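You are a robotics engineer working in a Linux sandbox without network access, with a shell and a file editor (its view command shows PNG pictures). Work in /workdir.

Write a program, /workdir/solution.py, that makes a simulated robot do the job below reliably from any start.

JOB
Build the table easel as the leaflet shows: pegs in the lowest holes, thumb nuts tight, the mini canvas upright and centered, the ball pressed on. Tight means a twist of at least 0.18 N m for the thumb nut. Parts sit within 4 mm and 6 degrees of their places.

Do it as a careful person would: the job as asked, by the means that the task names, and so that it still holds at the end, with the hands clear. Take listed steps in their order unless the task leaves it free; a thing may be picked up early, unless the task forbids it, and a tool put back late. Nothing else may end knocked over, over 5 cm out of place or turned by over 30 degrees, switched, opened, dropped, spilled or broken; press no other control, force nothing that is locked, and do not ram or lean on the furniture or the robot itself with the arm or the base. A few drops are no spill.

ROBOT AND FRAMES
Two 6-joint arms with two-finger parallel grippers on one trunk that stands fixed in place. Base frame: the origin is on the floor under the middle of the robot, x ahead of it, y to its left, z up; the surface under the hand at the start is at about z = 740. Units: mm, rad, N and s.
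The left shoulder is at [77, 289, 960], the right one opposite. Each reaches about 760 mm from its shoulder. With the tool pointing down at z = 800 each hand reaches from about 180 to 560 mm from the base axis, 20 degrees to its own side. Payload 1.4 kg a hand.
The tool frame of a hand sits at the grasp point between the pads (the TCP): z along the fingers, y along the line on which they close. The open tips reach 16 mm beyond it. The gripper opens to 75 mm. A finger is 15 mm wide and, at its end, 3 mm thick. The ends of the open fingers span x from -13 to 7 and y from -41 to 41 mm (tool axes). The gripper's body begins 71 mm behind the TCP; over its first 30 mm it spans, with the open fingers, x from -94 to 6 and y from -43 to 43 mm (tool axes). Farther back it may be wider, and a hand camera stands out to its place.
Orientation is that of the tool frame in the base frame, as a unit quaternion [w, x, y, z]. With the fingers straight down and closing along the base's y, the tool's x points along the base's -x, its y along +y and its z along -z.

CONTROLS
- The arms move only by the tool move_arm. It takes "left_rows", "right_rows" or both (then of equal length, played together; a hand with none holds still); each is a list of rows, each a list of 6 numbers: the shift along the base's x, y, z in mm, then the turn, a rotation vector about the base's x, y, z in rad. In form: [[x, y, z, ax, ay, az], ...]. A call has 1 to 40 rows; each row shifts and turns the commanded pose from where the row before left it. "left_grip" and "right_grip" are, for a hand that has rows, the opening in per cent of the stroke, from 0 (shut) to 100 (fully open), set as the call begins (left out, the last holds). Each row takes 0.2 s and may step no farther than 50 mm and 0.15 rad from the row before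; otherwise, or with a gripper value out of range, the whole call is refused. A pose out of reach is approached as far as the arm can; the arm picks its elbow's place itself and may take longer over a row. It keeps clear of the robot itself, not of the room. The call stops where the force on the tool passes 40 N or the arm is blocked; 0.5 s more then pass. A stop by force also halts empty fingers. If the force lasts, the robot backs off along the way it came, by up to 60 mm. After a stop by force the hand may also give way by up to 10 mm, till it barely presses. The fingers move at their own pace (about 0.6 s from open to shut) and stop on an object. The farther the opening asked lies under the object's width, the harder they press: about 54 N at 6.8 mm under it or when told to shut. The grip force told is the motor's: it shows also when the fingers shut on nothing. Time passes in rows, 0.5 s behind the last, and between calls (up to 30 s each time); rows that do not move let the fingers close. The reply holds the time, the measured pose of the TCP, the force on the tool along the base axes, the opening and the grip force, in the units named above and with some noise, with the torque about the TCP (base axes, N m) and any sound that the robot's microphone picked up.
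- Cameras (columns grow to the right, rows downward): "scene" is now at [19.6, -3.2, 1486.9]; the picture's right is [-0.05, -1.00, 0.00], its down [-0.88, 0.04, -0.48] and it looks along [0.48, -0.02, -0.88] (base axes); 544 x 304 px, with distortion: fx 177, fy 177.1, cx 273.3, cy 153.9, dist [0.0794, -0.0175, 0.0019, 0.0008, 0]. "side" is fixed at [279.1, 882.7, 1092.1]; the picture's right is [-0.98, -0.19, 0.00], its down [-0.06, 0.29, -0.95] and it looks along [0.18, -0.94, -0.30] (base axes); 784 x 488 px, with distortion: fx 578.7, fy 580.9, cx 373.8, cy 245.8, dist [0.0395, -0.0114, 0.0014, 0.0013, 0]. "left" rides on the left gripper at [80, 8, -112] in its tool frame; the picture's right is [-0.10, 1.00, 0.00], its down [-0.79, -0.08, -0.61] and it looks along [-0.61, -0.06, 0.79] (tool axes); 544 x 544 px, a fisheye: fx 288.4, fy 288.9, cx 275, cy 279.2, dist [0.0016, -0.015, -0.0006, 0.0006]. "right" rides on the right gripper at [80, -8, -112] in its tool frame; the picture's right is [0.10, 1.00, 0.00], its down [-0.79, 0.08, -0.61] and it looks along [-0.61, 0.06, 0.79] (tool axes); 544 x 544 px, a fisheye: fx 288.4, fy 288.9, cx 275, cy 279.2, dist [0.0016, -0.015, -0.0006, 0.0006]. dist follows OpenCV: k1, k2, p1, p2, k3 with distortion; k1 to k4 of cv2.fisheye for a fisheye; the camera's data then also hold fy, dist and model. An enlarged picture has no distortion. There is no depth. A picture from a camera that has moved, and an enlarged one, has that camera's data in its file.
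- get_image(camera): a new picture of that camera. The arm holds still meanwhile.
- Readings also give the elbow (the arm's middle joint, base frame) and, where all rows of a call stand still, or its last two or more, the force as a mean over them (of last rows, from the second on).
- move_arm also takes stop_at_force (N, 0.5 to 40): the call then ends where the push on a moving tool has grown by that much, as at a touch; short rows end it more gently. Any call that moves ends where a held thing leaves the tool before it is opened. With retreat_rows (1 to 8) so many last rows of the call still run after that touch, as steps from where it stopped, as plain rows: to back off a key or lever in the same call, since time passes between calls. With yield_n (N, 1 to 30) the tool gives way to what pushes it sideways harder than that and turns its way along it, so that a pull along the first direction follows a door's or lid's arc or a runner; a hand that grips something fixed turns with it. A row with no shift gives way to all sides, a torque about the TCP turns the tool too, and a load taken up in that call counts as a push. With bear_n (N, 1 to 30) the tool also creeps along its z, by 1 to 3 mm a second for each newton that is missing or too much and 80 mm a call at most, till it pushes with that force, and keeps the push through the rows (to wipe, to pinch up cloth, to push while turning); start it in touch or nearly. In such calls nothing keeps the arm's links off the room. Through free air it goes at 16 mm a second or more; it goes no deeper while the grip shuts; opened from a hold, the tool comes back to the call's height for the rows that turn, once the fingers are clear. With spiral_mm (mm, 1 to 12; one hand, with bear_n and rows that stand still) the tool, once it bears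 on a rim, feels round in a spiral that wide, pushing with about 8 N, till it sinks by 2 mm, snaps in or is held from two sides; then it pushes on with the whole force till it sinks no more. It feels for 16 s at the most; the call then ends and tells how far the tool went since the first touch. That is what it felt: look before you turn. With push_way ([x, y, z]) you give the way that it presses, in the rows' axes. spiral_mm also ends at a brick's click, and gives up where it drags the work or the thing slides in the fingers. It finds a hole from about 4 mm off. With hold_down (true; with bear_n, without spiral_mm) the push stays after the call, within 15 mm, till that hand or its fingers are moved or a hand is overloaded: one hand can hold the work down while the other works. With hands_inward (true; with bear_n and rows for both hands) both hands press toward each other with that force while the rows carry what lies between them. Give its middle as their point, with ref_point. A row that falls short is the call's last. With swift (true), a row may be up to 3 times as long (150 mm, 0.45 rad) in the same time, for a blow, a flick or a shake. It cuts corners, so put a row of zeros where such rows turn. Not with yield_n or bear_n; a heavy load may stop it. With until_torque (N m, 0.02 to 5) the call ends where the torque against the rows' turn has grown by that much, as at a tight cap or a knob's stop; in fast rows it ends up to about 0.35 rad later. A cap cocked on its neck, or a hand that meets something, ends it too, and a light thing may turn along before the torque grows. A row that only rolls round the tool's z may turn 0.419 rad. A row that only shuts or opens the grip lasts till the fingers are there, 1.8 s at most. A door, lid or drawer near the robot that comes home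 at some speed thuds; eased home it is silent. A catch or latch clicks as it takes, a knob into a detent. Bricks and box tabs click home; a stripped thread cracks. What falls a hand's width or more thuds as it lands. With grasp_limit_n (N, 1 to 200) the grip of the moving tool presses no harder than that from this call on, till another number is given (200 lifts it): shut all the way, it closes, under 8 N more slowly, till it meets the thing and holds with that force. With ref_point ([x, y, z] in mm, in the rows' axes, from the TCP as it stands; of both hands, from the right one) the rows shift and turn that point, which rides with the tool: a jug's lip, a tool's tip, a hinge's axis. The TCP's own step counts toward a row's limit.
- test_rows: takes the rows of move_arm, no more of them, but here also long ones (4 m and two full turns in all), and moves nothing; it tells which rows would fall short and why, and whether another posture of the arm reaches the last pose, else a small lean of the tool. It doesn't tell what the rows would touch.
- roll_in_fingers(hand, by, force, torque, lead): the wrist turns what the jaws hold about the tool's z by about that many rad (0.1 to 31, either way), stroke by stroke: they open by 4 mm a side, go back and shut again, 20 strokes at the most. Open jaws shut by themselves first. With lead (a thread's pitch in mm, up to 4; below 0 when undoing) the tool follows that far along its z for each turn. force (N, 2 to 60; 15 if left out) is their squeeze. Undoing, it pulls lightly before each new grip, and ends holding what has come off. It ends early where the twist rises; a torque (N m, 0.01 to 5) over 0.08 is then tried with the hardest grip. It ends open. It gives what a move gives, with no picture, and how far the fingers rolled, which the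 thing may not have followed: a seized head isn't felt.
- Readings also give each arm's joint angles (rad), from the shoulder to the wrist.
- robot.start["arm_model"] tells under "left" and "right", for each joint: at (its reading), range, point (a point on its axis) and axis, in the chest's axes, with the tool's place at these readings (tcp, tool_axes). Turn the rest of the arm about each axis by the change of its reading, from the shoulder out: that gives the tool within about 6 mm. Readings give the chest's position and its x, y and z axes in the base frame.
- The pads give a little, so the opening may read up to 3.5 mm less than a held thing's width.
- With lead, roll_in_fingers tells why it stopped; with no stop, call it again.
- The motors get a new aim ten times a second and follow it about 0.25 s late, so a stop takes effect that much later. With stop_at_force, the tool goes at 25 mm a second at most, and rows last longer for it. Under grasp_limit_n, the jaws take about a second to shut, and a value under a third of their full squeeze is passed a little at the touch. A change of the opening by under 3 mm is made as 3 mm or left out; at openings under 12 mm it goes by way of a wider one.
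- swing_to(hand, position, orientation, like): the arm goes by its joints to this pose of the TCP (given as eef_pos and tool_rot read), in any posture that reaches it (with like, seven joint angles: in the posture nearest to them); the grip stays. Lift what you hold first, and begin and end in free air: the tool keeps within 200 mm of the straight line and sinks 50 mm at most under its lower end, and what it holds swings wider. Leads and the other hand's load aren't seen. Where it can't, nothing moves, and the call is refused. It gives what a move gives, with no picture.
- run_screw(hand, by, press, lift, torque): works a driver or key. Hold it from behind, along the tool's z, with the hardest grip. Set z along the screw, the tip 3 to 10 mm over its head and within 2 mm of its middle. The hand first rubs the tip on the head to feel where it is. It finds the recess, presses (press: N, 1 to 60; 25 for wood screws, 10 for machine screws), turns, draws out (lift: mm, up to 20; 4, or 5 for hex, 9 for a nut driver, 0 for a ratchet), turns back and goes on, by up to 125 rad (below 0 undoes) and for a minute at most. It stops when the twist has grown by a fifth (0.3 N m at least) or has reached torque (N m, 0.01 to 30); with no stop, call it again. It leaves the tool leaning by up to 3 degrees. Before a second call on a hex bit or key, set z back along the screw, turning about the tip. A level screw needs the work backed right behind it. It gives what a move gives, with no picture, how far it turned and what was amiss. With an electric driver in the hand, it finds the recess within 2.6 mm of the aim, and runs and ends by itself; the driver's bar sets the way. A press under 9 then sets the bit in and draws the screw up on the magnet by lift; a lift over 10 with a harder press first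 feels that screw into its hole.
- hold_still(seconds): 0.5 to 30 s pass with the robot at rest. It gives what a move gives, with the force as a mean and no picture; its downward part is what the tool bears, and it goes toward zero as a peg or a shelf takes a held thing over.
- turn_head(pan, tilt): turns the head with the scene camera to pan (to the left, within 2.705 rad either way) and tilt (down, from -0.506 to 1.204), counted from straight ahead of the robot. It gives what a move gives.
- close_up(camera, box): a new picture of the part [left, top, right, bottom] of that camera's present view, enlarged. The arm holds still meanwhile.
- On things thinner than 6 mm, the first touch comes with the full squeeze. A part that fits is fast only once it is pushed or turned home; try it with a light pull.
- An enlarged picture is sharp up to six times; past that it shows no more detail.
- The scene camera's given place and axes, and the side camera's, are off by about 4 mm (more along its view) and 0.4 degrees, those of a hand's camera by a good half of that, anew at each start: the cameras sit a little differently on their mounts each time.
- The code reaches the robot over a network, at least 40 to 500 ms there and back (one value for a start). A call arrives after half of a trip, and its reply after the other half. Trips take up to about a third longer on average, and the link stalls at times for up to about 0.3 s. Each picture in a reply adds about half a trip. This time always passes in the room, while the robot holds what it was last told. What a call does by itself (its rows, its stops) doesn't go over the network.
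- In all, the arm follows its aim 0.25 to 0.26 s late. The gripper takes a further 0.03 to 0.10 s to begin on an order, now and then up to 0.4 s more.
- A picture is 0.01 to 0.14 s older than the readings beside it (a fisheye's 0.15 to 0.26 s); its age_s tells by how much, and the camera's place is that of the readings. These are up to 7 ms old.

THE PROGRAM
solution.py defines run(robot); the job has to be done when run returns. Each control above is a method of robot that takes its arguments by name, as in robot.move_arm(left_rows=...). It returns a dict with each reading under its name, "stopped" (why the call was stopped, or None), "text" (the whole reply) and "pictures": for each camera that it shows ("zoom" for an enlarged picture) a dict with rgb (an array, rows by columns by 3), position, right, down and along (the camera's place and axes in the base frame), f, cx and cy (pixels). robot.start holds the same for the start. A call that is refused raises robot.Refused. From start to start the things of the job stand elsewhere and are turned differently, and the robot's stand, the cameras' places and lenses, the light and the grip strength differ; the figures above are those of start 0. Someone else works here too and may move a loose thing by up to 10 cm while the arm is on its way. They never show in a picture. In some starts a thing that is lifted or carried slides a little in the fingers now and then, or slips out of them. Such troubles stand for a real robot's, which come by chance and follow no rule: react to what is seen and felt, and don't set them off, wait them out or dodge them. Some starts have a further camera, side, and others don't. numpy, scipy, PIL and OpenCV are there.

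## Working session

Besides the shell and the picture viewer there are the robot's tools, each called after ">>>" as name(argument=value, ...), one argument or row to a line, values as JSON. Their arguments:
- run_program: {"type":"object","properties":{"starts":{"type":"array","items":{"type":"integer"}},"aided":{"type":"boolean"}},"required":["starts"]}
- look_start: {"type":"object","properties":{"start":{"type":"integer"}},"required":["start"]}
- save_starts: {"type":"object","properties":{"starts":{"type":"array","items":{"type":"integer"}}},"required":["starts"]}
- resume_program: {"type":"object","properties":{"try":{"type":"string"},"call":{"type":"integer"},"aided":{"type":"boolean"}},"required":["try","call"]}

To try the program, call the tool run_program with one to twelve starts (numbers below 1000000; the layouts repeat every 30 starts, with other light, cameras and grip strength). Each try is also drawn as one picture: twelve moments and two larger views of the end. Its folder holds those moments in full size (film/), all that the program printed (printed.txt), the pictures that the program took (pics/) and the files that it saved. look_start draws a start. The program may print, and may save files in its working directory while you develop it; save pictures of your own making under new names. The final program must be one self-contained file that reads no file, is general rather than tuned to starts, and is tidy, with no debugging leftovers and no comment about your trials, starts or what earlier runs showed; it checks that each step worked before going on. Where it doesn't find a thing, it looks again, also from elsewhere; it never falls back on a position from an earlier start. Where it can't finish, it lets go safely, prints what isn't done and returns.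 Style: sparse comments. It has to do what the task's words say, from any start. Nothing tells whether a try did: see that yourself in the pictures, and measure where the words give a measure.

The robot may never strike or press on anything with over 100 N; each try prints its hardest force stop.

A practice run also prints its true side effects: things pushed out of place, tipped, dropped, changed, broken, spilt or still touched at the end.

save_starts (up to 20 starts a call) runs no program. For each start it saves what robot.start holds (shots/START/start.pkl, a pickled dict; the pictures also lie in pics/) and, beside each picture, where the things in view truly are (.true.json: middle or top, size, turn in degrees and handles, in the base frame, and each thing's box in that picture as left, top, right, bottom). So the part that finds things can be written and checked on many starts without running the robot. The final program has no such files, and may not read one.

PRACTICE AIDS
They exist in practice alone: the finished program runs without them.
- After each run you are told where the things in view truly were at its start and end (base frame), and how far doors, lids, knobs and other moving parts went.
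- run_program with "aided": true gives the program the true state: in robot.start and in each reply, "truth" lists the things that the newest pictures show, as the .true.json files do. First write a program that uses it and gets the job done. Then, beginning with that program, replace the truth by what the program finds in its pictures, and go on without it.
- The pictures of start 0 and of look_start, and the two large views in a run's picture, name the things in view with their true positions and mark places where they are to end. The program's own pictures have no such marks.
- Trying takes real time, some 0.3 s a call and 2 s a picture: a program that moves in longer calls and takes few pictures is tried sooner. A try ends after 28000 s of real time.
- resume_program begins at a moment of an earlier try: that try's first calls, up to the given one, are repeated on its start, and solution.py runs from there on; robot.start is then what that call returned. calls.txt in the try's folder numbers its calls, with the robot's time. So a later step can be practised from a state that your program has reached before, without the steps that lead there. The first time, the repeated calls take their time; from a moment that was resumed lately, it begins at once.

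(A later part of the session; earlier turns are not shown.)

>>> run_program(
  starts=[0,1,2,3,4,5,6,7,10,11],
  aided=true,
)

```text
start 0: the program ran to its end; ended at 211 s after 74 calls; force stops 0; side effects: none; picture: runs/071_start0/film.png
truly, at the start (base frame, mm): easel base middle [558.0, 5.0, 764.0], turned 171.0 degrees; easel upright middle [430.0, 271.0, 748.0], turned 2.0 degrees; ledge peg middle [523.0, -274.0, 747.0], turned -21.0 degrees; easel upright middle [465.0, 286.0, 748.0], turned 0.0 degrees; ledge peg middle [379.0, -59.0, 747.0], turned 47.0 degrees; canvas ledge middle [422.0, -468.0, 750.0], turned 13.0 degrees; cross rail middle [606.0, -391.0, 748.0], turned -120.0 degrees; easel mast middle [350.0, 283.0, 746.0], turned 9.0 degrees; mini canvas middle [553.0, 322.0, 821.0], turned -78.0 degrees; canvas clamp middle [585.0, -148.0, 753.0], turned -62.0 degrees; thumb nut middle [455.0, -226.0, 747.0], turned 110.0 degrees; thumb nut middle [311.0, -239.0, 747.0], turned -123.0 degrees; mast ball middle [330.0, 52.0, 751.0], turned 50.0 degrees; peg holder middle [360.0, -350.0, 755.0], turned -90.0 degrees; canvas holder middle [553.0, 322.0, 755.0], turned -78.0 degrees
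truly, at the end (base frame, mm): easel base middle [558.0, 5.0, 764.0], turned 171.0 degrees; easel upright middle [430.0, 271.0, 748.0], turned 2.0 degrees; ledge peg middle [523.0, -274.0, 747.0], turned -21.0 degrees; easel upright middle [465.0, 286.0, 748.0], turned 0.0 degrees; ledge peg middle [379.0, -59.0, 747.0], turned 47.0 degrees; canvas ledge middle [422.0, -468.0, 750.0], turned 13.0 degrees; cross rail middle [606.0, -391.0, 748.0], turned -120.0 degrees; easel mast middle [350.0, 283.0, 746.0], turned 9.0 degrees; mini canvas middle [515.0, 316.0, 845.0], turned -83.0 degrees; canvas clamp middle [585.0, -148.0, 753.0], turned -62.0 degrees; thumb nut middle [455.0, -226.0, 747.0], turned 110.0 degrees; thumb nut middle [311.0, -239.0, 747.0], turned -123.0 degrees; mast ball middle [330.0, 52.0, 751.0], turned 50.0 degrees; peg holder middle [360.0, -350.0, 755.0], turned -90.0 degrees; canvas holder middle [526.0, 316.0, 755.0], turned -77.0 degrees; wine charm box middle [380.0, -790.0, 753.0], turned -82.0 degrees

start 1: the program ran to its end; ended at 199 s after 71 calls; force stops 0; side effects: none; picture: runs/071_start1/film.png
truly, at the start (base frame, mm): easel base middle [551.0, 133.0, 764.0], turned 5.0 degrees; easel upright middle [566.0, 399.0, 748.0], turned -11.0 degrees; ledge peg middle [392.0, -389.0, 747.0], turned -2.0 degrees; easel upright middle [451.0, 337.0, 748.0], turned 12.0 degrees; ledge peg middle [378.0, 53.0, 747.0], turned -51.0 degrees; canvas ledge middle [574.0, -83.0, 750.0], turned 20.0 degrees; cross rail middle [549.0, -243.0, 748.0], turned 17.0 degrees; easel mast middle [378.0, 291.0, 746.0], turned 0.0 degrees; mini canvas middle [738.0, 366.0, 821.0], turned -99.0 degrees; canvas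 clamp middle [723.0, 56.0, 753.0], turned -112.0 degrees; thumb nut middle [494.0, -326.0, 747.0], turned -168.0 degrees; thumb nut middle [420.0, -159.0, 747.0], turned 130.0 degrees; mast ball middle [729.0, -206.0, 751.0], turned -16.0 degrees; peg holder middle [410.0, -300.0, 755.0], turned -90.0 degrees
truly, at the end (base frame, mm): easel base middle [551.0, 133.0, 764.0], turned 5.0 degrees; easel upright middle [565.0, 399.0, 748.0], turned -9.0 degrees; ledge peg middle [392.0, -389.0, 747.0], turned -2.0 degrees; easel upright middle [450.0, 337.0, 748.0], turned 12.0 degrees; ledge peg middle [378.0, 53.0, 747.0], turned -51.0 degrees; canvas ledge middle [574.0, -83.0, 750.0], turned 20.0 degrees; cross rail middle [549.0, -243.0, 748.0], turned 17.0 degrees; easel mast middle [378.0, 291.0, 746.0], turned 0.0 degrees; mini canvas middle [534.0, 369.0, 774.0], turned -107.0 degrees; canvas clamp middle [723.0, 56.0, 753.0], turned -112.0 degrees; thumb nut middle [494.0, -326.0, 747.0], turned -168.0 degrees; thumb nut middle [420.0, -159.0, 747.0], turned 130.0 degrees; mast ball middle [729.0, -206.0, 751.0], turned -16.0 degrees; peg holder middle [410.0, -300.0, 755.0], turned -90.0 degrees; wine charm box middle [430.0, -740.0, 753.0], turned -82.0 degrees

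start 2: the program ran to its end; ended at 319 s after 107 calls; force stops 0; side effects: none; picture: runs/071_start2/film.png
truly, at the start (base frame, mm): easel base middle [517.0, 110.0, 764.0], turned -87.0 degrees; easel upright middle [418.0, 458.0, 748.0], turned -3.0 degrees; ledge peg middle [388.0, -104.0, 747.0], turned 152.0 degrees; easel upright middle [565.0, 392.0, 748.0], turned -6.0 degrees; ledge peg middle [440.0, -213.0, 747.0], turned 76.0 degrees; canvas ledge middle [533.0, -52.0, 750.0], turned 3.0 degrees; cross rail middle [580.0, -152.0, 748.0], turned -13.0 degrees; easel mast middle [347.0, 341.0, 746.0], turned -3.0 degrees; mini canvas middle [721.0, 381.0, 821.0], turned -85.0 degrees; canvas clamp middle [296.0, -123.0, 753.0], turned -178.0 degrees; thumb nut middle [362.0, -43.0, 747.0], turned -45.0 degrees; thumb nut middle [468.0, -362.0, 747.0], turned -4.0 degrees; mast ball middle [523.0, -291.0, 751.0], turned -48.0 degrees; peg holder middle [360.0, -250.0, 755.0], turned -90.0 degrees
truly, at the end (base frame, mm): easel base middle [597.0, 158.0, 764.0], turned -88.0 degrees; easel upright middle [418.0, 458.0, 748.0], turned -3.0 degrees; ledge peg middle [388.0, -104.0, 747.0], turned 152.0 degrees; easel upright middle [517.0, 390.0, 748.0], turned 4.0 degrees; ledge peg middle [440.0, -213.0, 747.0], turned 76.0 degrees; canvas ledge middle [533.0, -52.0, 750.0], turned 3.0 degrees; cross rail middle [580.0, -152.0, 748.0], turned -13.0 degrees; easel mast middle [347.0, 341.0, 746.0], turned -3.0 degrees; mini canvas middle [550.0, 379.0, 845.0], turned -84.0 degrees; canvas clamp middle [296.0, -123.0, 753.0], turned -178.0 degrees; thumb nut middle [362.0, -43.0, 747.0], turned -45.0 degrees; thumb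 nut middle [468.0, -362.0, 747.0], turned -4.0 degrees; mast ball middle [523.0, -291.0, 751.0], turned -48.0 degrees; peg holder middle [360.0, -250.0, 755.0], turned -90.0 degrees; wine charm box middle [380.0, -690.0, 753.0], turned -82.0 degrees; canvas holder middle [561.0, 373.0, 755.0], turned -86.0 degrees

start 3: the program ran to its end; ended at 175 s after 70 calls; force stops 0; side effects: none; picture: runs/071_start3/film.png
truly, at the start (base frame, mm): easel base middle [486.0, 133.0, 764.0], turned -156.0 degrees; easel upright middle [363.0, 415.0, 748.0], turned 0.0 degrees; ledge peg middle [492.0, -24.0, 747.0], turned -146.0 degrees; easel upright middle [436.0, 426.0, 748.0], turned 24.0 degrees; ledge peg middle [395.0, -169.0, 747.0], turned 33.0 degrees; canvas ledge middle [410.0, -91.0, 750.0], turned 179.0 degrees; cross rail middle [527.0, -323.0, 748.0], turned 169.0 degrees; easel mast middle [302.0, 467.0, 746.0], turned 3.0 degrees; mini canvas middle [600.0, 466.0, 821.0], turned -121.0 degrees; canvas clamp middle [589.0, -83.0, 753.0], turned 146.0 degrees; thumb nut middle [445.0, -241.0, 747.0], turned -155.0 degrees; thumb nut middle [311.0, -10.0, 747.0], turned 108.0 degrees; mast ball middle [389.0, -232.0, 751.0], turned 161.0 degrees; peg holder middle [310.0, -200.0, 755.0], turned -90.0 degrees
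truly, at the end (base frame, mm): easel base middle [486.0, 133.0, 764.0], turned -156.0 degrees; easel upright middle [363.0, 415.0, 748.0], turned 0.0 degrees; ledge peg middle [492.0, -24.0, 747.0], turned -146.0 degrees; easel upright middle [436.0, 426.0, 748.0], turned 24.0 degrees; ledge peg middle [395.0, -169.0, 747.0], turned 33.0 degrees; canvas ledge middle [410.0, -91.0, 750.0], turned 179.0 degrees; cross rail middle [527.0, -323.0, 748.0], turned 169.0 degrees; easel mast middle [302.0, 467.0, 746.0], turned 3.0 degrees; mini canvas middle [590.0, 419.0, 845.0], turned -130.0 degrees; canvas clamp middle [589.0, -83.0, 753.0], turned 146.0 degrees; thumb nut middle [445.0, -241.0, 747.0], turned -155.0 degrees; thumb nut middle [311.0, -10.0, 747.0], turned 108.0 degrees; mast ball middle [389.0, -232.0, 751.0], turned 161.0 degrees; wine charm box middle [330.0, -640.0, 753.0], turned -82.0 degrees; varnish jar middle [330.0, -740.0, 760.0], turned -90.0 degrees; brush box middle [440.0, -680.0, 751.0], turned -92.0 degrees

start 4: the program ran to its end; ended at 180 s after 69 calls; force stops 0; side effects: none; picture: runs/071_start4/film.png
truly, at the start (base frame, mm): easel base middle [564.0, 191.0, 764.0], turned -1.0 degrees; easel upright middle [504.0, 469.0, 748.0], turned -1.0 degrees; ledge peg middle [318.0, 257.0, 747.0], turned 81.0 degrees; easel upright middle [441.0, 514.0, 748.0], turned 10.0 degrees; ledge peg middle [305.0, -113.0, 747.0], turned -107.0 degrees; canvas ledge middle [332.0, 25.0, 750.0], turned -91.0 degrees; cross rail middle [476.0, 38.0, 748.0], turned -20.0 degrees; easel mast middle [368.0, 565.0, 746.0], turned 1.0 degrees; mini canvas middle [652.0, 497.0, 821.0], turned -114.0 degrees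; canvas clamp middle [604.0, -155.0, 753.0], turned 76.0 degrees; thumb nut middle [432.0, -110.0, 747.0], turned 76.0 degrees; thumb nut middle [584.0, -246.0, 747.0], turned 10.0 degrees; mast ball middle [540.0, -67.0, 751.0], turned -75.0 degrees; wine charm box middle [380.0, -590.0, 753.0], turned -82.0 degrees; peg holder middle [360.0, -150.0, 755.0], turned -90.0 degrees; varnish jar middle [380.0, -690.0, 760.0], turned -90.0 degrees
truly, at the end (base frame, mm): easel base middle [564.0, 191.0, 764.0], turned -1.0 degrees; easel upright middle [504.0, 469.0, 748.0], turned -1.0 degrees; ledge peg middle [318.0, 257.0, 747.0], turned 81.0 degrees; easel upright middle [441.0, 514.0, 748.0], turned 10.0 degrees; ledge peg middle [305.0, -113.0, 747.0], turned -107.0 degrees; canvas ledge middle [332.0, 25.0, 750.0], turned -91.0 degrees; cross rail middle [476.0, 38.0, 748.0], turned -20.0 degrees; easel mast middle [368.0, 565.0, 746.0], turned 1.0 degrees; mini canvas middle [647.0, 457.0, 845.0], turned -120.0 degrees; canvas clamp middle [604.0, -155.0, 753.0], turned 76.0 degrees; thumb nut middle [432.0, -110.0, 747.0], turned 76.0 degrees; thumb nut middle [584.0, -246.0, 747.0], turned 10.0 degrees; mast ball middle [540.0, -67.0, 751.0], turned -75.0 degrees; wine charm box middle [380.0, -590.0, 753.0], turned -82.0 degrees; varnish jar middle [380.0, -690.0, 760.0], turned -90.0 degrees; brush box middle [490.0, -630.0, 751.0], turned -92.0 degrees

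start 5: the program ran to its end; ended at 187 s after 71 calls; force stops 0; side effects: none; picture: runs/071_start5/film.png
truly, at the start (base frame, mm): easel base middle [536.0, 175.0, 764.0], turned 61.0 degrees; easel upright middle [392.0, 445.0, 748.0], turned -10.0 degrees; ledge peg middle [371.0, 83.0, 747.0], turned 152.0 degrees; easel upright middle [457.0, 476.0, 748.0], turned 1.0 degrees; ledge peg middle [315.0, 114.0, 747.0], turned 146.0 degrees; canvas ledge middle [472.0, -24.0, 750.0], turned 2.0 degrees; cross rail middle [481.0, -147.0, 748.0], turned 5.0 degrees; easel mast middle [337.0, 494.0, 746.0], turned 2.0 degrees; mini canvas middle [611.0, 493.0, 821.0], turned -63.0 degrees; canvas clamp middle [297.0, -127.0, 753.0], turned -4.0 degrees; thumb nut middle [618.0, -210.0, 747.0], turned 117.0 degrees; thumb nut middle [480.0, -233.0, 747.0], turned -147.0 degrees; mast ball middle [620.0, -64.0, 751.0], turned -145.0 degrees; peg holder middle [360.0, -200.0, 755.0], turned -90.0 degrees
truly, at the end (base frame, mm): easel base middle [536.0, 175.0, 764.0], turned 61.0 degrees; easel upright middle [391.0, 445.0, 748.0], turned -8.0 degrees; ledge peg middle [371.0, 83.0, 747.0], turned 152.0 degrees; easel upright middle [442.0, 472.0, 748.0], turned 22.0 degrees; ledge peg middle [315.0, 114.0, 747.0], turned 146.0 degrees; canvas ledge middle [472.0, -24.0, 750.0], turned 2.0 degrees; cross rail middle [481.0, -147.0, 748.0], turned 5.0 degrees; easel mast middle [337.0, 494.0, 746.0], turned 2.0 degrees; mini canvas middle [491.0, 448.0, 845.0], turned -70.0 degrees; canvas clamp middle [297.0, -127.0, 753.0], turned -4.0 degrees; thumb nut middle [618.0, -210.0, 747.0], turned 117.0 degrees; thumb nut middle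 [480.0, -233.0, 747.0], turned -147.0 degrees; mast ball middle [620.0, -64.0, 751.0], turned -145.0 degrees; wine charm box middle [380.0, -640.0, 753.0], turned -82.0 degrees; canvas holder middle [512.0, 443.0, 755.0], turned -62.0 degrees; varnish jar middle [380.0, -740.0, 760.0], turned -90.0 degrees

start 6: the program ran to its end; ended at 205 s after 70 calls; force stops 0; side effects: none; picture: runs/071_start6/film.png
truly, at the start (base frame, mm): easel base middle [547.0, 183.0, 764.0], turned 2.0 degrees; easel upright middle [468.0, 400.0, 748.0], turned 5.0 degrees; ledge peg middle [367.0, 24.0, 747.0], turned 24.0 degrees; easel upright middle [515.0, 436.0, 748.0], turned 0.0 degrees; ledge peg middle [493.0, -357.0, 747.0], turned -157.0 degrees; canvas ledge middle [523.0, 4.0, 750.0], turned -1.0 degrees; cross rail middle [538.0, -120.0, 748.0], turned -6.0 degrees; easel mast middle [397.0, 387.0, 746.0], turned -3.0 degrees; mini canvas middle [614.0, 456.0, 821.0], turned -71.0 degrees; canvas clamp middle [665.0, -205.0, 753.0], turned -130.0 degrees; thumb nut middle [589.0, -60.0, 747.0], turned 115.0 degrees; thumb nut middle [684.0, -13.0, 747.0], turned -173.0 degrees; mast ball middle [358.0, -62.0, 751.0], turned 40.0 degrees; wine charm box middle [430.0, -640.0, 753.0], turned -82.0 degrees; peg holder middle [410.0, -200.0, 755.0], turned -90.0 degrees; varnish jar middle [430.0, -740.0, 760.0], turned -90.0 degrees
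truly, at the end (base frame, mm): easel base middle [547.0, 183.0, 764.0], turned 2.0 degrees; easel upright middle [466.0, 399.0, 748.0], turned 8.0 degrees; ledge peg middle [367.0, 24.0, 747.0], turned 24.0 degrees; easel upright middle [492.0, 427.0, 748.0], turned 20.0 degrees; ledge peg middle [493.0, -357.0, 747.0], turned -157.0 degrees; canvas ledge middle [523.0, 4.0, 750.0], turned -1.0 degrees; cross rail middle [538.0, -120.0, 748.0], turned -6.0 degrees; easel mast middle [397.0, 387.0, 746.0], turned -3.0 degrees; mini canvas middle [610.0, 451.0, 768.0], turned -68.0 degrees; canvas clamp middle [665.0, -205.0, 753.0], turned -130.0 degrees; thumb nut middle [589.0, -60.0, 747.0], turned 115.0 degrees; thumb nut middle [684.0, -13.0, 747.0], turned -173.0 degrees; mast ball middle [358.0, -62.0, 751.0], turned 40.0 degrees; wine charm box middle [430.0, -640.0, 753.0], turned -82.0 degrees; canvas holder middle [537.0, 429.0, 755.0], turned -70.0 degrees; varnish jar middle [430.0, -740.0, 760.0], turned -90.0 degrees

start 7: the program ran to its end; ended at 200 s after 72 calls; force stops 0; side effects: none; picture: runs/071_start7/film.png
truly, at the start (base frame, mm): easel base middle [488.0, 184.0, 764.0], turned -138.0 degrees; easel upright middle [347.0, 457.0, 748.0], turned 3.0 degrees; ledge peg middle [422.0, -200.0, 747.0], turned 87.0 degrees; easel upright middle [410.0, 448.0, 748.0], turned -5.0 degrees; ledge peg middle [445.0, -118.0, 747.0], turned -41.0 degrees; canvas ledge middle [289.0, 128.0, 750.0], turned 85.0 degrees; cross rail middle [357.0, -28.0, 748.0], turned -7.0 degrees; easel mast middle [292.0, 498.0, 746.0], turned 4.0 degrees; mini canvas middle [510.0, 468.0, 821.0], turned -108.0 degrees; canvas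 clamp middle [522.0, -37.0, 753.0], turned -139.0 degrees; thumb nut middle [267.0, -126.0, 747.0], turned 54.0 degrees; thumb nut middle [618.0, -75.0, 747.0], turned -154.0 degrees; mast ball middle [612.0, -5.0, 751.0], turned -87.0 degrees; peg holder middle [310.0, -200.0, 755.0], turned -90.0 degrees; wine charm box middle [330.0, -640.0, 753.0], turned -82.0 degrees; canvas holder middle [510.0, 468.0, 755.0], turned -108.0 degrees
truly, at the end (base frame, mm): easel base middle [488.0, 184.0, 764.0], turned -138.0 degrees; easel upright middle [336.0, 456.0, 748.0], turned -5.0 degrees; ledge peg middle [422.0, -200.0, 747.0], turned 87.0 degrees; easel upright middle [411.0, 448.0, 748.0], turned -5.0 degrees; ledge peg middle [445.0, -118.0, 747.0], turned -41.0 degrees; canvas ledge middle [289.0, 128.0, 750.0], turned 85.0 degrees; cross rail middle [357.0, -28.0, 748.0], turned -7.0 degrees; easel mast middle [292.0, 498.0, 746.0], turned 4.0 degrees; mini canvas middle [452.0, 468.0, 776.0], turned -118.0 degrees; canvas clamp middle [522.0, -37.0, 753.0], turned -139.0 degrees; thumb nut middle [267.0, -126.0, 747.0], turned 54.0 degrees; thumb nut middle [618.0, -75.0, 747.0], turned -154.0 degrees; mast ball middle [612.0, -5.0, 751.0], turned -87.0 degrees; wine charm box middle [330.0, -640.0, 753.0], turned -82.0 degrees; canvas holder middle [510.0, 468.0, 755.0], turned -108.0 degrees; varnish jar middle [330.0, -740.0, 760.0], turned -90.0 degrees

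start 10: the program ran to its end; ended at 205 s after 72 calls; force stops 0; side effects: none; picture: runs/071_start10/film.png
truly, at the start (base frame, mm): easel base middle [433.0, 93.0, 764.0], turned 96.0 degrees; easel upright middle [342.0, 311.0, 748.0], turned -6.0 degrees; ledge peg middle [339.0, -432.0, 747.0], turned 65.0 degrees; easel upright middle [430.0, 380.0, 748.0], turned -10.0 degrees; ledge peg middle [605.0, -144.0, 747.0], turned 116.0 degrees; canvas ledge middle [434.0, -95.0, 750.0], turned -175.0 degrees; cross rail middle [415.0, -197.0, 748.0], turned 20.0 degrees; easel mast middle [270.0, 386.0, 746.0], turned 4.0 degrees; mini canvas middle [537.0, 400.0, 821.0], turned -73.0 degrees; canvas clamp middle [590.0, -251.0, 753.0], turned -103.0 degrees; thumb nut middle [257.0, 40.0, 747.0], turned 44.0 degrees; thumb nut middle [437.0, -277.0, 747.0], turned 96.0 degrees; mast ball middle [276.0, -135.0, 751.0], turned -45.0 degrees; peg holder middle [310.0, -300.0, 755.0], turned -90.0 degrees; wine charm box middle [330.0, -740.0, 753.0], turned -82.0 degrees; canvas holder middle [538.0, 400.0, 755.0], turned -73.0 degrees
truly, at the end (base frame, mm): easel base middle [433.0, 93.0, 764.0], turned 96.0 degrees; easel upright middle [342.0, 311.0, 748.0], turned -6.0 degrees; ledge peg middle [339.0, -432.0, 747.0], turned 65.0 degrees; easel upright middle [430.0, 380.0, 748.0], turned -10.0 degrees; ledge peg middle [605.0, -144.0, 747.0], turned 116.0 degrees; canvas ledge middle [434.0, -95.0, 750.0], turned -175.0 degrees; cross rail middle [415.0, -197.0, 748.0], turned 20.0 degrees; easel mast middle [270.0, 386.0, 746.0], turned 4.0 degrees; mini canvas middle [512.0, 385.0, 845.0], turned -76.0 degrees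; canvas clamp middle [590.0, -251.0, 753.0], turned -103.0 degrees; thumb nut middle [257.0, 40.0, 747.0], turned 44.0 degrees; thumb nut middle [437.0, -277.0, 747.0], turned 96.0 degrees; mast ball middle [276.0, -135.0, 751.0], turned -45.0 degrees; peg holder middle [310.0, -300.0, 755.0], turned -90.0 degrees; canvas holder middle [516.0, 393.0, 755.0], turned -72.0 degrees; wine charm box middle [330.0, -740.0, 753.0], turned -82.0 degrees

start 11: the program ran to its end; ended at 212 s after 72 calls; force stops 0; side effects: none; picture: runs/071_start11/film.png
truly, at the start (base frame, mm): easel base middle [438.0, 226.0, 764.0], turned 170.0 degrees; easel upright middle [313.0, 470.0, 748.0], turned 5.0 degrees; ledge peg middle [394.0, -135.0, 747.0], turned -50.0 degrees; easel upright middle [434.0, 480.0, 748.0], turned 1.0 degrees; ledge peg middle [294.0, -24.0, 747.0], turned 115.0 degrees; canvas ledge middle [500.0, -259.0, 750.0], turned 97.0 degrees; cross rail middle [411.0, -17.0, 748.0], turned -122.0 degrees; easel mast middle [231.0, 456.0, 746.0], turned -5.0 degrees; mini canvas middle [508.0, 489.0, 821.0], turned -91.0 degrees; canvas clamp middle [370.0, -265.0, 753.0], turned -46.0 degrees; thumb nut middle [510.0, 75.0, 747.0], turned -35.0 degrees; thumb nut middle [528.0, 1.0, 747.0], turned -12.0 degrees; mast ball middle [260.0, -276.0, 751.0], turned -13.0 degrees; peg holder middle [260.0, -200.0, 755.0], turned -90.0 degrees
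truly, at the end (base frame, mm): easel base middle [438.0, 226.0, 764.0], turned 170.0 degrees; easel upright middle [313.0, 470.0, 748.0], turned 5.0 degrees; ledge peg middle [394.0, -135.0, 747.0], turned -50.0 degrees; easel upright middle [434.0, 480.0, 748.0], turned 1.0 degrees; ledge peg middle [294.0, -24.0, 747.0], turned 115.0 degrees; canvas ledge middle [500.0, -259.0, 750.0], turned 97.0 degrees; cross rail middle [411.0, -17.0, 748.0], turned -122.0 degrees; easel mast middle [231.0, 456.0, 746.0], turned -5.0 degrees; mini canvas middle [510.0, 457.0, 845.0], turned -86.0 degrees; canvas clamp middle [370.0, -265.0, 753.0], turned -46.0 degrees; thumb nut middle [510.0, 75.0, 747.0], turned -35.0 degrees; thumb nut middle [528.0, 1.0, 747.0], turned -12.0 degrees; mast ball middle [260.0, -276.0, 751.0], turned -13.0 degrees; wine charm box middle [280.0, -640.0, 753.0], turned -82.0 degrees; canvas holder middle [509.0, 489.0, 755.0], turned -91.0 degrees; brush box middle [390.0, -680.0, 751.0], turned -92.0 degrees
```

```bash
cd /workdir; for d in runs/071_*; do echo $d; grep -e ^DROP -e ^TRUTH $d/log.txt | cut -c1-250; done; python - <<'E'
import glob,cv2,numpy as np
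ims=[]
for d in sorted(glob.glob('/workdir/runs/071_*')):
    f=sorted(glob.glob(d+'/pics/*scene.png'))[-1]
    im=cv2.imread(f)[60:220,120:360]
    im=cv2.resize(im,None,fx=1.6,fy=1.6,interpolation=cv2.INTER_CUBIC); cv2.putText(im,d[-7:],(5,15),0,.5,(0,255,255),1); ims.append(im)
while len(ims)%4: ims.append(0*ims[0])
cv2.imwrite('/workdir/tmp/a.png',np.vstack([np.hstack(ims[i:i+4]) for i in range(0,len(ims),4)]))
E
```

```text
runs/071_start0
DROP at 1 63 [[0.18, 0.98, -0.01, 519.89], [-0.98, 0.18, -0.02, 315.28], [-0.02, 0.01, 1.0, 787.87]]
TRUTH [('canvas', [515.0, 316.0, 845.0], -83.0, 90), ('holder', [526.0, 316.0, 755.0], -77.0, 0)]
runs/071_start1
DROP at 3 69 [[-0.26, 0.96, -0.1, 621.39], [-0.96, -0.25, 0.15, 321.73], [0.12, 0.14, 0.98, 792.17]]
TRUTH [('canvas', [534.0, 369.0, 774.0], -107.0, 174)]
runs/071_start10
DROP at 1 49 [[0.27, 0.96, -0.01, 517.33], [-0.96, 0.27, -0.01, 385.6], [-0.0, 0.02, 1.0, 789.98]]
TRUTH [('canvas', [512.0, 385.0, 845.0], -76.0, 90), ('holder', [516.0, 393.0, 755.0], -72.0, 0)]
runs/071_start11
DROP at 2 63 [[0.03, 1.0, -0.06, 509.11], [-1.0, 0.03, 0.02, 479.88], [0.02, 0.06, 1.0, 793.6]]
TRUTH [('canvas', [510.0, 457.0, 845.0], -86.0, 90), ('holder', [509.0, 489.0, 755.0], -91.0, 0)]
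runs/071_start2
DROP at 1 44 [[0.12, 0.99, -0.05, 557.52], [-0.99, 0.12, -0.01, 379.07], [-0.0, 0.05, 1.0, 777.96]]
TRUTH [('canvas', [550.0, 379.0, 845.0], -84.0, 90), ('holder', [561.0, 373.0, 755.0], -86.0, 0)]
runs/071_start3
DROP at 2 19 [[-0.63, 0.78, 0.03, 599.73], [-0.78, -0.63, 0.01, 433.0], [0.03, -0.02, 1.0, 798.06]]
TRUTH [('canvas', [590.0, 419.0, 845.0], -130.0, 90)]
runs/071_start4
DROP at 2 22 [[-0.48, 0.88, 0.04, 649.3], [-0.88, -0.48, 0.0, 464.17], [0.02, -0.03, 1.0, 799.29]]
TRUTH [('canvas', [647.0, 457.0, 845.0], -120.0, 90)]
runs/071_start5
DROP at 2 61 [[0.38, 0.93, -0.02, 495.67], [-0.93, 0.38, -0.03, 438.03], [-0.03, 0.03, 1.0, 790.05]]
TRUTH [('canvas', [491.0, 448.0, 845.0], -70.0, 90), ('holder', [512.0, 443.0, 755.0], -62.0, 0)]
runs/071_start6
DROP at 1 61 [[0.31, 0.95, -0.0, 533.39], [-0.95, 0.31, -0.02, 428.68], [-0.02, 0.01, 1.0, 786.6]]
TRUTH [('canvas', [610.0, 451.0, 768.0], -68.0, 15), ('holder', [537.0, 429.0, 755.0], -70.0, 0)]
runs/071_start7
DROP at 1 29 [[-0.37, 0.93, -0.01, 513.23], [-0.93, -0.37, -0.02, 462.8], [-0.03, -0.0, 1.0, 787.66]]
TRUTH [('canvas', [452.0, 468.0, 776.0], -118.0, 173), ('holder', [510.0, 468.0, 755.0], -108.0, 0)]
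```

View /workdir/tmp/a.png

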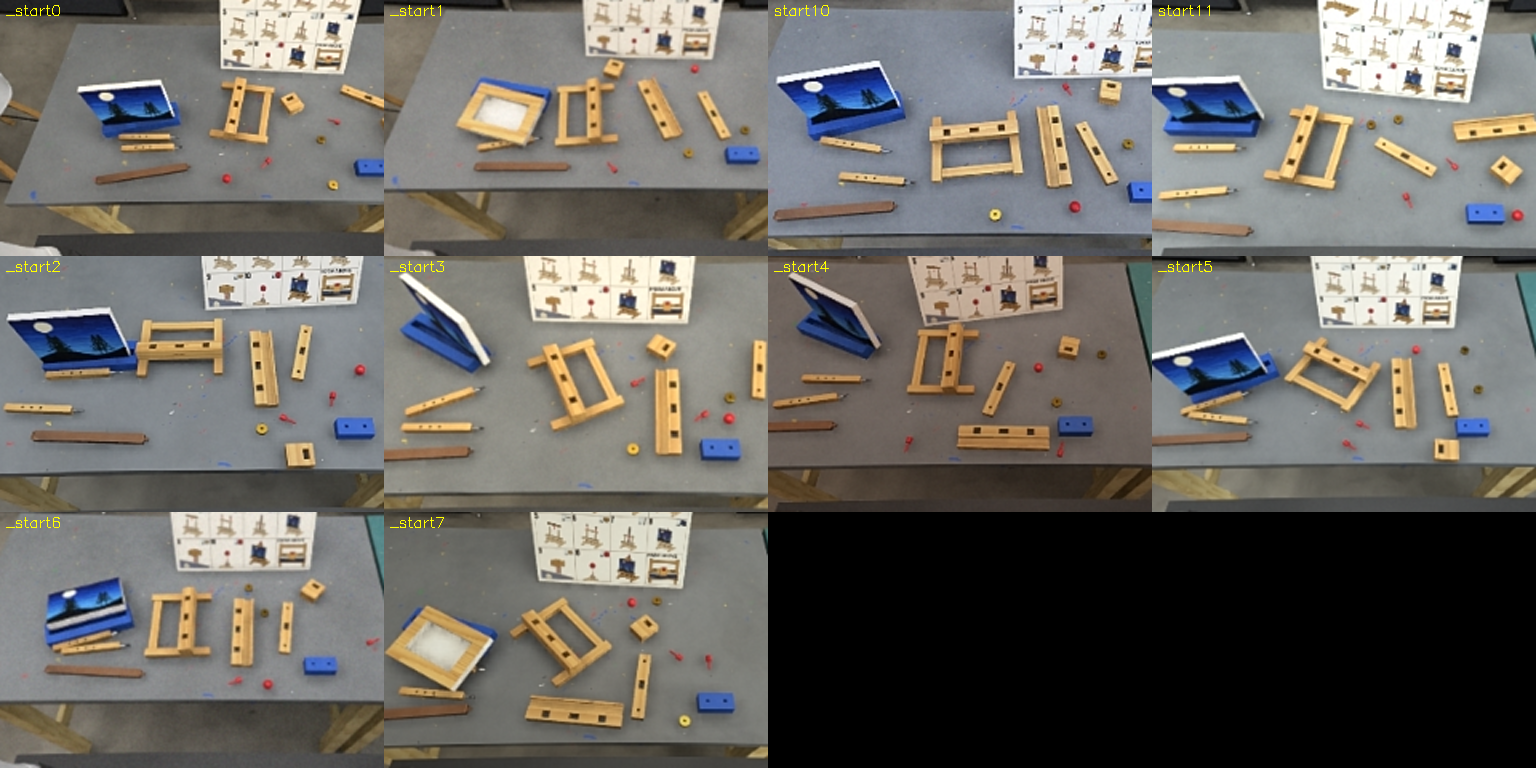

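```bash
cd /workdir && cat src/f_fit.py src/d_shape.py
```

```text
# ---------------------------------------------------------------- fitting shapes to pictures

class Node:
    """A frame hung on a parent. play (6 x k) spans its uncertain shift and turn about `pivot`, in its own axes."""

    def __init__(self, T, parent=None, shape=None, play=None, pivot=None):
        self.T, self.parent, self.shape = np.array(T, float), parent, shape
        self.loosen(play, pivot)

    def loosen(self, play=None, pivot=None):
        play = np.zeros(6) if play is None else np.asarray(play, float)
        if play.ndim == 1:
            play = np.diag(play * MM_DEG)[:, play > 0]
        self.play, self.pivot = play, np.zeros(3) if pivot is None else np.asarray(pivot, float)
        self.x = np.zeros(play.shape[1])
        return self

    def start_at(self, T):
        """Moves the node as near to the local pose T as its play allows."""
        D = inv(self.T) @ T
        d = np.r_[apply(D, self.pivot) - self.pivot, rotvec(D[:3, :3])]
        self.x = np.clip(np.linalg.lstsq(self.play / MM_DEG[:, None], d / MM_DEG, rcond=None)[0], -3, 3)

    def local(self):
        if not self.x.size:
            return self.T
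        d = self.play @ self.x
        R = rot(d[3:])
        return self.T @ pose(d[:3] + self.pivot - R @ self.pivot, R)

    def world(self):
        return self.local() if self.parent is None else self.parent.world() @ self.local()

    def ancestry(self):
        return [self] + ([] if self.parent is None else self.parent.ancestry())

    def put(self, T, parent=None, play=None):
        self.T, self.parent = np.array(T, float), parent
        return self.loosen(play, None if self.shape is None else self.shape.centre)


def first_hit(bodies, C, rays):
    """What rays from the camera C meet first: distance, normal (camera axes) and tint."""
    dist, normal, tint = np.full(len(rays), np.inf), np.zeros((len(rays), 3)), np.full(len(rays), GREY)
    for body in bodies:
        M = inv(body.world()) @ C
        own = rays @ M[:3, :3].T
        to = body.shape.centre - M[:3, 3]
        k = np.flatnonzero(to @ to - np.maximum(own @ to, 0) ** 2 < body.shape.radius ** 2)
        if k.size:
            d, n, t = body.shape.cast(M[:3, 3], own[k])
            closer = d < dist[k]
            k = k[closer]
            dist[k], normal[k], tint[k] = d[closer], n[closer] @ M[:3, :3], t[closer]
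    return dist, normal, tint


class Trace:
    """Points on the visible edges of one body in one view, and the picture's edges near each of them."""

    def __init__(self, view, body, bodies, reach, most=420):
        self.view, self.body, self.hung_on = view, body, body.ancestry() + view.node.ancestry()
        shape, C = body.shape, view.node.world()
        M = inv(C) @ body.world()
        a, b = shape.verts[shape.edges[:, 0]], shape.verts[shape.edges[:, 1]]
        to_eye = inv(M)[:3, 3] - (a + b) / 2
        to_eye /= norm(to_eye, axis=1, keepdims=True)
        facing = np.einsum("ijk,ik->ij", shape.sides, to_eye)
        fronts = (facing > 0).sum(1)
        live = np.where(shape.kinds == SHARP, fronts > 0, fronts == 1)
        e = np.flatnonzero(np.where(shape.kinds >= RIM, facing[:, 0] > 0.15, live))
        steps = np.maximum(1, (norm(b[e] - a[e], axis=1) / 0.5).astype(int))
        part = (np.arange(steps.sum()) - np.repeat(np.cumsum(steps) - steps, steps) + 0.5) / np.repeat(steps, steps)
        e, steps = np.repeat(e, steps), np.repeat(steps, steps)
        P = a[e] + (b[e] - a[e]) * part[:, None]
        Pc = apply(M, P)
        uv = view.pixels(Pc)
        along = view.pixels(apply(M, P + (b[e] - a[e]) / steps[:, None])) - uv
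        length = norm(along, axis=1)
        ok = (Pc[:, 2] > 0.35 * norm(Pc, axis=1)) & (uv > 4).all(1) & (uv < (view.w - 5, view.h - 5)).all(1)
        run = np.cumsum(length * ok)
        self.pace = max(2.5, run[-1] / most) if run.size else 2.5
        k = np.flatnonzero(np.diff(np.floor(run / self.pace), prepend=0) > 0)
        e, P, Pc, uv = e[k], P[k], Pc[k], uv[k]
        along = along[k] / length[k, None]
        across = along[:, ::-1] * (-1, 1)

        depth = norm(Pc, axis=1)
        rays = np.vstack([Pc / depth[:, None], view.rays(uv - 1.2 * across), view.rays(uv + 1.2 * across)])
        dist, normal, tint = (v.reshape(3, len(P), *v.shape[1:]) for v in first_hit(bodies, C, rays))
        rim = shape.kinds[e] >= RIM
        self.colour = CHROMA[tint[2]] - CHROMA[tint[1]]
        self.shade = (tint[1] == BLACK) * 1.0 - (tint[2] == BLACK)
        inward = view.pixels(apply(M, P + 0.1 * shape.sides[e, 1])) - uv
        self.shade[rim] = -(np.sign((inward * across).sum(1)) * np.where(shape.kinds[e] == SEAM, 3, 1))[rim]
        self.colour[rim] = 0
        crease = (normal[1] * normal[2]).sum(1) < 0.85
        step = np.abs(np.minimum(dist[1], 1e4) - np.minimum(dist[2], 1e4)) > 6 + 8 * depth / view.f[0]
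        self.worth = np.where(rim | (tint[1] != tint[2]), 1.0, np.where(crease, 0.6, 0.3 * step))
        self.worth[(shape.kinds[e] == SEAM) & (view.f[0] / depth < 1.5)] = 0
        clear = (dist[0] > depth - 0.8) & (np.minimum(dist[1], dist[2]) > depth - 3 - 10 * depth / view.f[0])
        k = np.flatnonzero(clear & (self.worth > 0))
        self.edge, self.P, self.uv, self.across = e[k], P[k], uv[k], across[k]
        self.colour, self.shade, self.worth = self.colour[k], self.shade[k], self.worth[k]
        self.scale, self.curved = view.f[0] / depth[k], shape.kinds[e[k]] == ROUND
        self.at, self.score = np.zeros((len(k), 5)), np.zeros((len(k), 5))
        if k.size:
            self._search(along[k], reach)

    def _search(self, along, reach):
        s = np.arange(-2 * int(reach + 4), 2 * int(reach + 4) + 1) * 0.5
        path = self.uv[:, None] + s[None, :, None] * self.across[:, None]
        rgb = sum(cv2.remap(self.view.smooth, (path + t * along[:, None]).astype(np.float32), None, cv2.INTER_LINEAR,
                            borderMode=cv2.BORDER_REPLICATE) for t in (-1.3, 0, 1.3)) / 3
        slope = norm(ndimage.gaussian_filter1d(rgb, 1.5, axis=1, order=1), axis=2)
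        total = rgb.sum(2) + 24
        chroma = np.stack([rgb[..., 0] - rgb[..., 2], rgb[..., 0] - rgb[..., 1]], -1) / total[..., None]
        d_light = np.log(np.roll(total, -3, 1) / np.roll(total, 3, 1))
        d_chroma = np.roll(chroma, -4, 1) - np.roll(chroma, 4, 1)
        size = (self.colour ** 2).sum(1)[:, None]
        match = (d_chroma * self.colour[:, None]).sum(2) / np.maximum(size, 1e-6)
        plain = np.where(self.shade[:, None] == 0, np.abs(d_light) / 0.2, d_light * self.shade[:, None] / 0.3)
        plain = np.clip(plain, 0, 1)
        score = np.where(size > 0.02, np.clip(2.0 * match, 0, 1) * 0.85 + 0.15 * plain * (match > -0.1), 0.8 * plain)
        score = np.maximum(score, 0.75 * plain * self.curved[:, None])
        left, right = np.roll(slope, 1, 1), np.roll(slope, -1, 1)
        peak = (slope > left) & (slope >= right) & (slope > 0.7) & (np.abs(s) <= reach)
        score = score * peak * np.sqrt(slope / ndimage.maximum_filter1d(slope + 1e-6, 9, axis=1))
        best = np.argsort(-score * (1 - 0.3 * np.abs(s) / reach), axis=1)[:, :5]
        fine = s + 0.25 * (left - right) / np.minimum(left - 2 * slope + right, -1e-6)
        self.at, self.score = np.take_along_axis(fine, best, 1), np.take_along_axis(score, best, 1)

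    def tally(self, longest=np.inf):
        """How much of the edges, up to some length, was found and how much was expected."""
        ends = self.body.shape.verts[self.body.shape.edges[self.edge]]
        counts = (norm(ends[:, 0] - ends[:, 1], axis=1) < longest) & (self.body.shape.kinds[self.edge] != SEAM)
        w = self.worth ** 2 * self.pace * counts
        return np.array([w @ np.minimum(self.hit / 0.6, 1), w.sum()])

    def offsets(self):
        M = inv(self.view.node.world()) @ self.body.world()
        return ((self.view.pixels(apply(M, self.P)) - self.uv) * self.across).sum(1)


class Fit:
    """Moves the loose nodes until the targets' edges lie on the edges in the views."""

    def __init__(self, views, targets, others=(), reach=6.0, rounds=3):
        bodies = list(targets) + [b for b in others if b not in targets]
        chained = [n for b in list(targets) + [v.node for v in views] for n in b.ancestry()]
        self.nodes = [n for n in dict.fromkeys(chained) if n.x.size]
        self.cuts = np.cumsum([0] + [n.x.size for n in self.nodes])
        self.cov = np.eye(self.cuts[-1])
        for i in range(rounds):
            self.traces = []
            for v in views:
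                for b in targets:
                    far = norm(apply(b.world(), b.shape.centre) - v.node.world()[:3, 3])
                    span = float(np.clip(reach * 0.35 ** i * v.f[0] / far, 3, 60))
                    t = Trace(v, b, bodies, span)
                    t.span = span
                    if len(t.P):
                        self.traces.append(t)
            if self.traces:
                self._solve(i == 0)

    def _put(self, x):
        for n, a, b in zip(self.nodes, self.cuts, self.cuts[1:]):
            n.x = x[a:b].copy()

    def _solve(self, wide):
        def stack(f):
            return np.concatenate([f(t) for t in self.traces])

        x0 = np.concatenate([np.zeros(0)] + [n.x for n in self.nodes])
        at, score, worth = stack(lambda t: t.at), stack(lambda t: t.score), stack(lambda t: t.worth)
        span = stack(lambda t: np.full(len(t.P), t.span))
        floor = stack(lambda t: np.maximum(0.6, 0.14 * t.scale))
        weight = worth * stack(lambda t: np.minimum(1.0, t.pace / t.scale / 3) * 0.5)
        J = np.zeros((len(at), len(x0)))
        for node, first in zip(self.nodes, self.cuts):
            for i in range(node.x.size):
                node.x[i] += 1e-3
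                J[:, first + i] = stack(lambda t: t.offsets() * 1e3 if node in t.hung_on else np.zeros(len(t.P)))
                node.x[i] -= 1e-3

        def agreement(d, sigma):
            r = at - (J @ d)[:, None]
            return r, score * np.exp(-0.5 * (r / sigma[:, None]) ** 2)

        def settle(d, spreads):
            H = np.eye(len(x0))
            for spread in spreads:
                sigma = np.maximum(span * spread, floor)
                r, p = agreement(d, sigma)
                p = p / (p.sum(1, keepdims=True) + 0.15) * (weight / sigma ** 2)[:, None]
                H = (J.T * p.sum(1)) @ J + np.eye(len(x0))
                d = d + np.linalg.solve(H, J.T @ (p * r).sum(1) - x0 - d)
            merit = 2 * weight @ agreement(d, 1.5 * floor)[1].max(1, initial=0) - 0.5 * (x0 + d) @ (x0 + d)
            return merit, d, H

        tries = [settle(np.zeros(len(x0)), np.geomspace(top, 0.02, 14)) for top in (0.6, 0.3, 0.12)]
        if wide and len(x0):
            rng = np.random.default_rng(0)
            seeds = rng.normal(size=(200, len(x0))) * rng.uniform(0.3, 1.5, (200, 1))
            seeds /= np.maximum(1, np.sqrt(((seeds @ J.T / span) ** 2).mean(1)) / 0.6)[:, None]
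            rank = [weight @ agreement(d, np.maximum(0.15 * span, floor))[1].max(1) for d in seeds]
            tries += [settle(d, np.geomspace(0.2, 0.02, 12)) for d in (-x0, *seeds[np.argsort(rank)[-8:]])]
        _, d, H = max(tries, key=lambda t: t[0])
        self._put(x0 + d)
        self.cov = np.linalg.inv(H)
        hit, i = agreement(d, 1.8 * floor)[1].max(1, initial=0), 0
        for t in self.traces:
            t.hit, i = hit[i:i + len(t.P)], i + len(t.P)

    def tally(self, body, longest=np.inf):
        return sum((t.tally(longest) for t in self.traces if t.body is body), np.zeros(2))

    def quality(self, body, longest=np.inf):
        found, expected = self.tally(body, longest)
        return found / (expected + 8)

    def support(self, bodies):
        """The share of the bodies' edges that were found in the view that agrees least."""
        traces = [t for t in self.traces if t.body in bodies]
        return min((np.divide(*sum(t.tally() for t in traces if t.view is view) + 15)
                    for view in {t.view for t in traces}), default=0)

    def likeness(self, body):
        """A quality that gives holes and ends more say, to tell a part from its mirror image."""
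        return self.quality(body) + 0.5 * self.quality(body, 26)

    def own_cov(self, node):
        a = self.cuts[self.nodes.index(node)]
        return self.cov[a:a + node.x.size, a:a + node.x.size]

    def keep(self, node):
        """Makes the fitted pose, and what is left of its uncertainty, the node's new starting point."""
        play = node.play @ np.linalg.cholesky(self.own_cov(node))
        node.T = node.local()
        node.loosen(play, node.pivot)


# ---------------------------------------------------------------- shapes

GREY, WOOD, BROWN, RED, BRASS, BLUE, WHITE, STEEL, BLACK = range(9)
CHROMA = np.array([[0, 0], [.28, .12], [.23, .15], [.48, .5], [.4, .1], [-.42, -.12], [.02, .01], [0, 0], [0, 0]])
SHARP, ROUND, RIM, SEAM = range(4)


class Shape:
    """Convex solids with the edges that a camera can see on them."""

    def __init__(self, tint):
        self.tint = tint
        self.verts, self.planes = np.zeros((0, 3)), np.zeros((0, 4))
        self.first, self.tints, self.hulls = [], [], []
        self.edges, self.sides, self.kinds = [], [], []

    def solid(self, pts, tint=None, T=np.eye(4), seen=True, smooth=0.7):
        pts = apply(T, pts)
        hull = ConvexHull(pts)
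        eq, base = hull.equations, len(self.verts)
        for i, simplex in enumerate(hull.simplices):
            for k, j in enumerate(hull.neighbors[i]):
                cos = eq[i, :3] @ eq[j, :3]
                if j > i and cos < 0.99999 and seen:
                    self.edges.append(np.delete(simplex, k) + base)
                    self.sides.append([eq[i, :3], eq[j, :3]])
                    self.kinds.append(SHARP if cos < smooth else ROUND)
        self.first.append(len(self.planes))
        self.tints.append(self.tint if tint is None else tint)
        self.hulls.append(pts)
        self.planes = np.vstack([self.planes, np.unique(eq.round(5), axis=0)])
        self.verts = np.vstack([self.verts, pts])
        return self

    def box(self, xs, ys, zs, **kw):
        return self.solid([(x, y, z) for x in xs for y in ys for z in zs], **kw)

    def bar(self, levels, **kw):
        """Rectangular sections (half width, half depth, z) joined along z."""
        return self.solid([(sx * a, sy * b, z) for a, b, z in levels for sx in (-1, 1) for sy in (-1, 1)], **kw)

    def lathe(self, levels, n=20, **kw):
        a = np.arange(n) * 2 * math.pi / n
        grow = 2 / (1 + math.cos(math.pi / n))
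        return self.solid([(grow * r * math.cos(t), grow * r * math.sin(t), z) for r, z in levels for t in a], **kw)

    def rim(self, pts, T, kind=RIM):
        """The mouth of a hole: a loop in the plane z = 0 of T, anticlockwise seen from +z."""
        base, n = len(self.verts), len(pts)
        pts = np.array([(x, y, 0.0) for x, y in pts])
        for i in range(n):
            inward = unit(np.cross(EZ, pts[(i + 1) % n] - pts[i]))
            self.edges.append(np.array([i, (i + 1) % n]) + base)
            self.sides.append([T[:3, 2], T[:3, :3] @ inward])
            self.kinds.append(kind)
        self.verts = np.vstack([self.verts, apply(T, pts)])
        return self

    def slot(self, a, b, T, kind=RIM):
        return self.rim([(-a, -b), (a, -b), (a, b), (-a, b)], T, kind)

    def seam(self, a, b, normal):
        """A fine dark line on a face; it only shows from near by."""
        along = np.subtract(b, a)
        return self.slot(0.35, norm(along) / 2, frame(np.add(a, b) / 2, normal, along), SEAM)

    def bore(self, r, T):
        return self.rim([(r * math.cos(t), r * math.sin(t)) for t in np.arange(16) * math.pi / 8], T)

    def done(self):
        self.edges = np.array(self.edges, int).reshape(-1, 2)
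        self.sides = np.array(self.sides, float).reshape(-1, 2, 3)
        self.kinds, self.tints = np.array(self.kinds, int), np.array(self.tints, int)
        self.low, self.high = self.verts.min(0), self.verts.max(0)
        self.centre = (self.low + self.high) / 2
        self.radius = norm(self.verts - self.centre, axis=1).max()
        return self

    def cast(self, origin, rays):
        """Distance, normal and tint where rays (own axes) first meet the shape."""
        n, d = self.planes[:, :3], self.planes[:, 3]
        den = rays @ n.T
        den[np.abs(den) < 1e-9] = 1e-9
        t = -(n @ origin + d) / den
        entry = np.where(den < 0, t, -np.inf)
        near = np.maximum.reduceat(entry, self.first, axis=1)
        far = np.minimum.reduceat(np.where(den > 0, t, np.inf), self.first, axis=1)
        near = np.where((near < far) & (near > 0), near, np.inf)
        which = near.argmin(1)
        dist = near[np.arange(len(rays)), which]
        face = np.abs(entry - np.where(np.isfinite(dist), dist, 0)[:, None]).argmin(1)
        return dist, n[face], self.tints[which]

    def distance(self, pts):
        """A lower bound of the points' distance from the shape, negative inside."""
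        d = pts @ self.planes[:, :3].T + self.planes[:, 3]
        return np.maximum.reduceat(d, self.first, axis=1).min(1)

    def cloud(self, step):
        """Points about `step` apart on the surface, corners first."""
        pts = [self.verts]
        for hull in self.hulls:
            for a, b, c in hull[ConvexHull(hull).simplices]:
                n = int(max(norm(a - b), norm(b - c), norm(c - a)) / step * 2) + 1
                u, v = (w[:, None] / n for w in np.triu_indices(n + 1))
                pts.append(a * u + b * (v - u) + c * (1 - v))
        pts = np.vstack(pts)
        pts = pts[self.distance(pts) > -0.1]
        tree, keep = cKDTree(pts), np.ones(len(pts), bool)
        for i in range(len(pts)):
            if keep[i]:
                keep[tree.query_ball_point(pts[i], 0.7 * step)] = False
                keep[i] = True
        return pts[keep]
```

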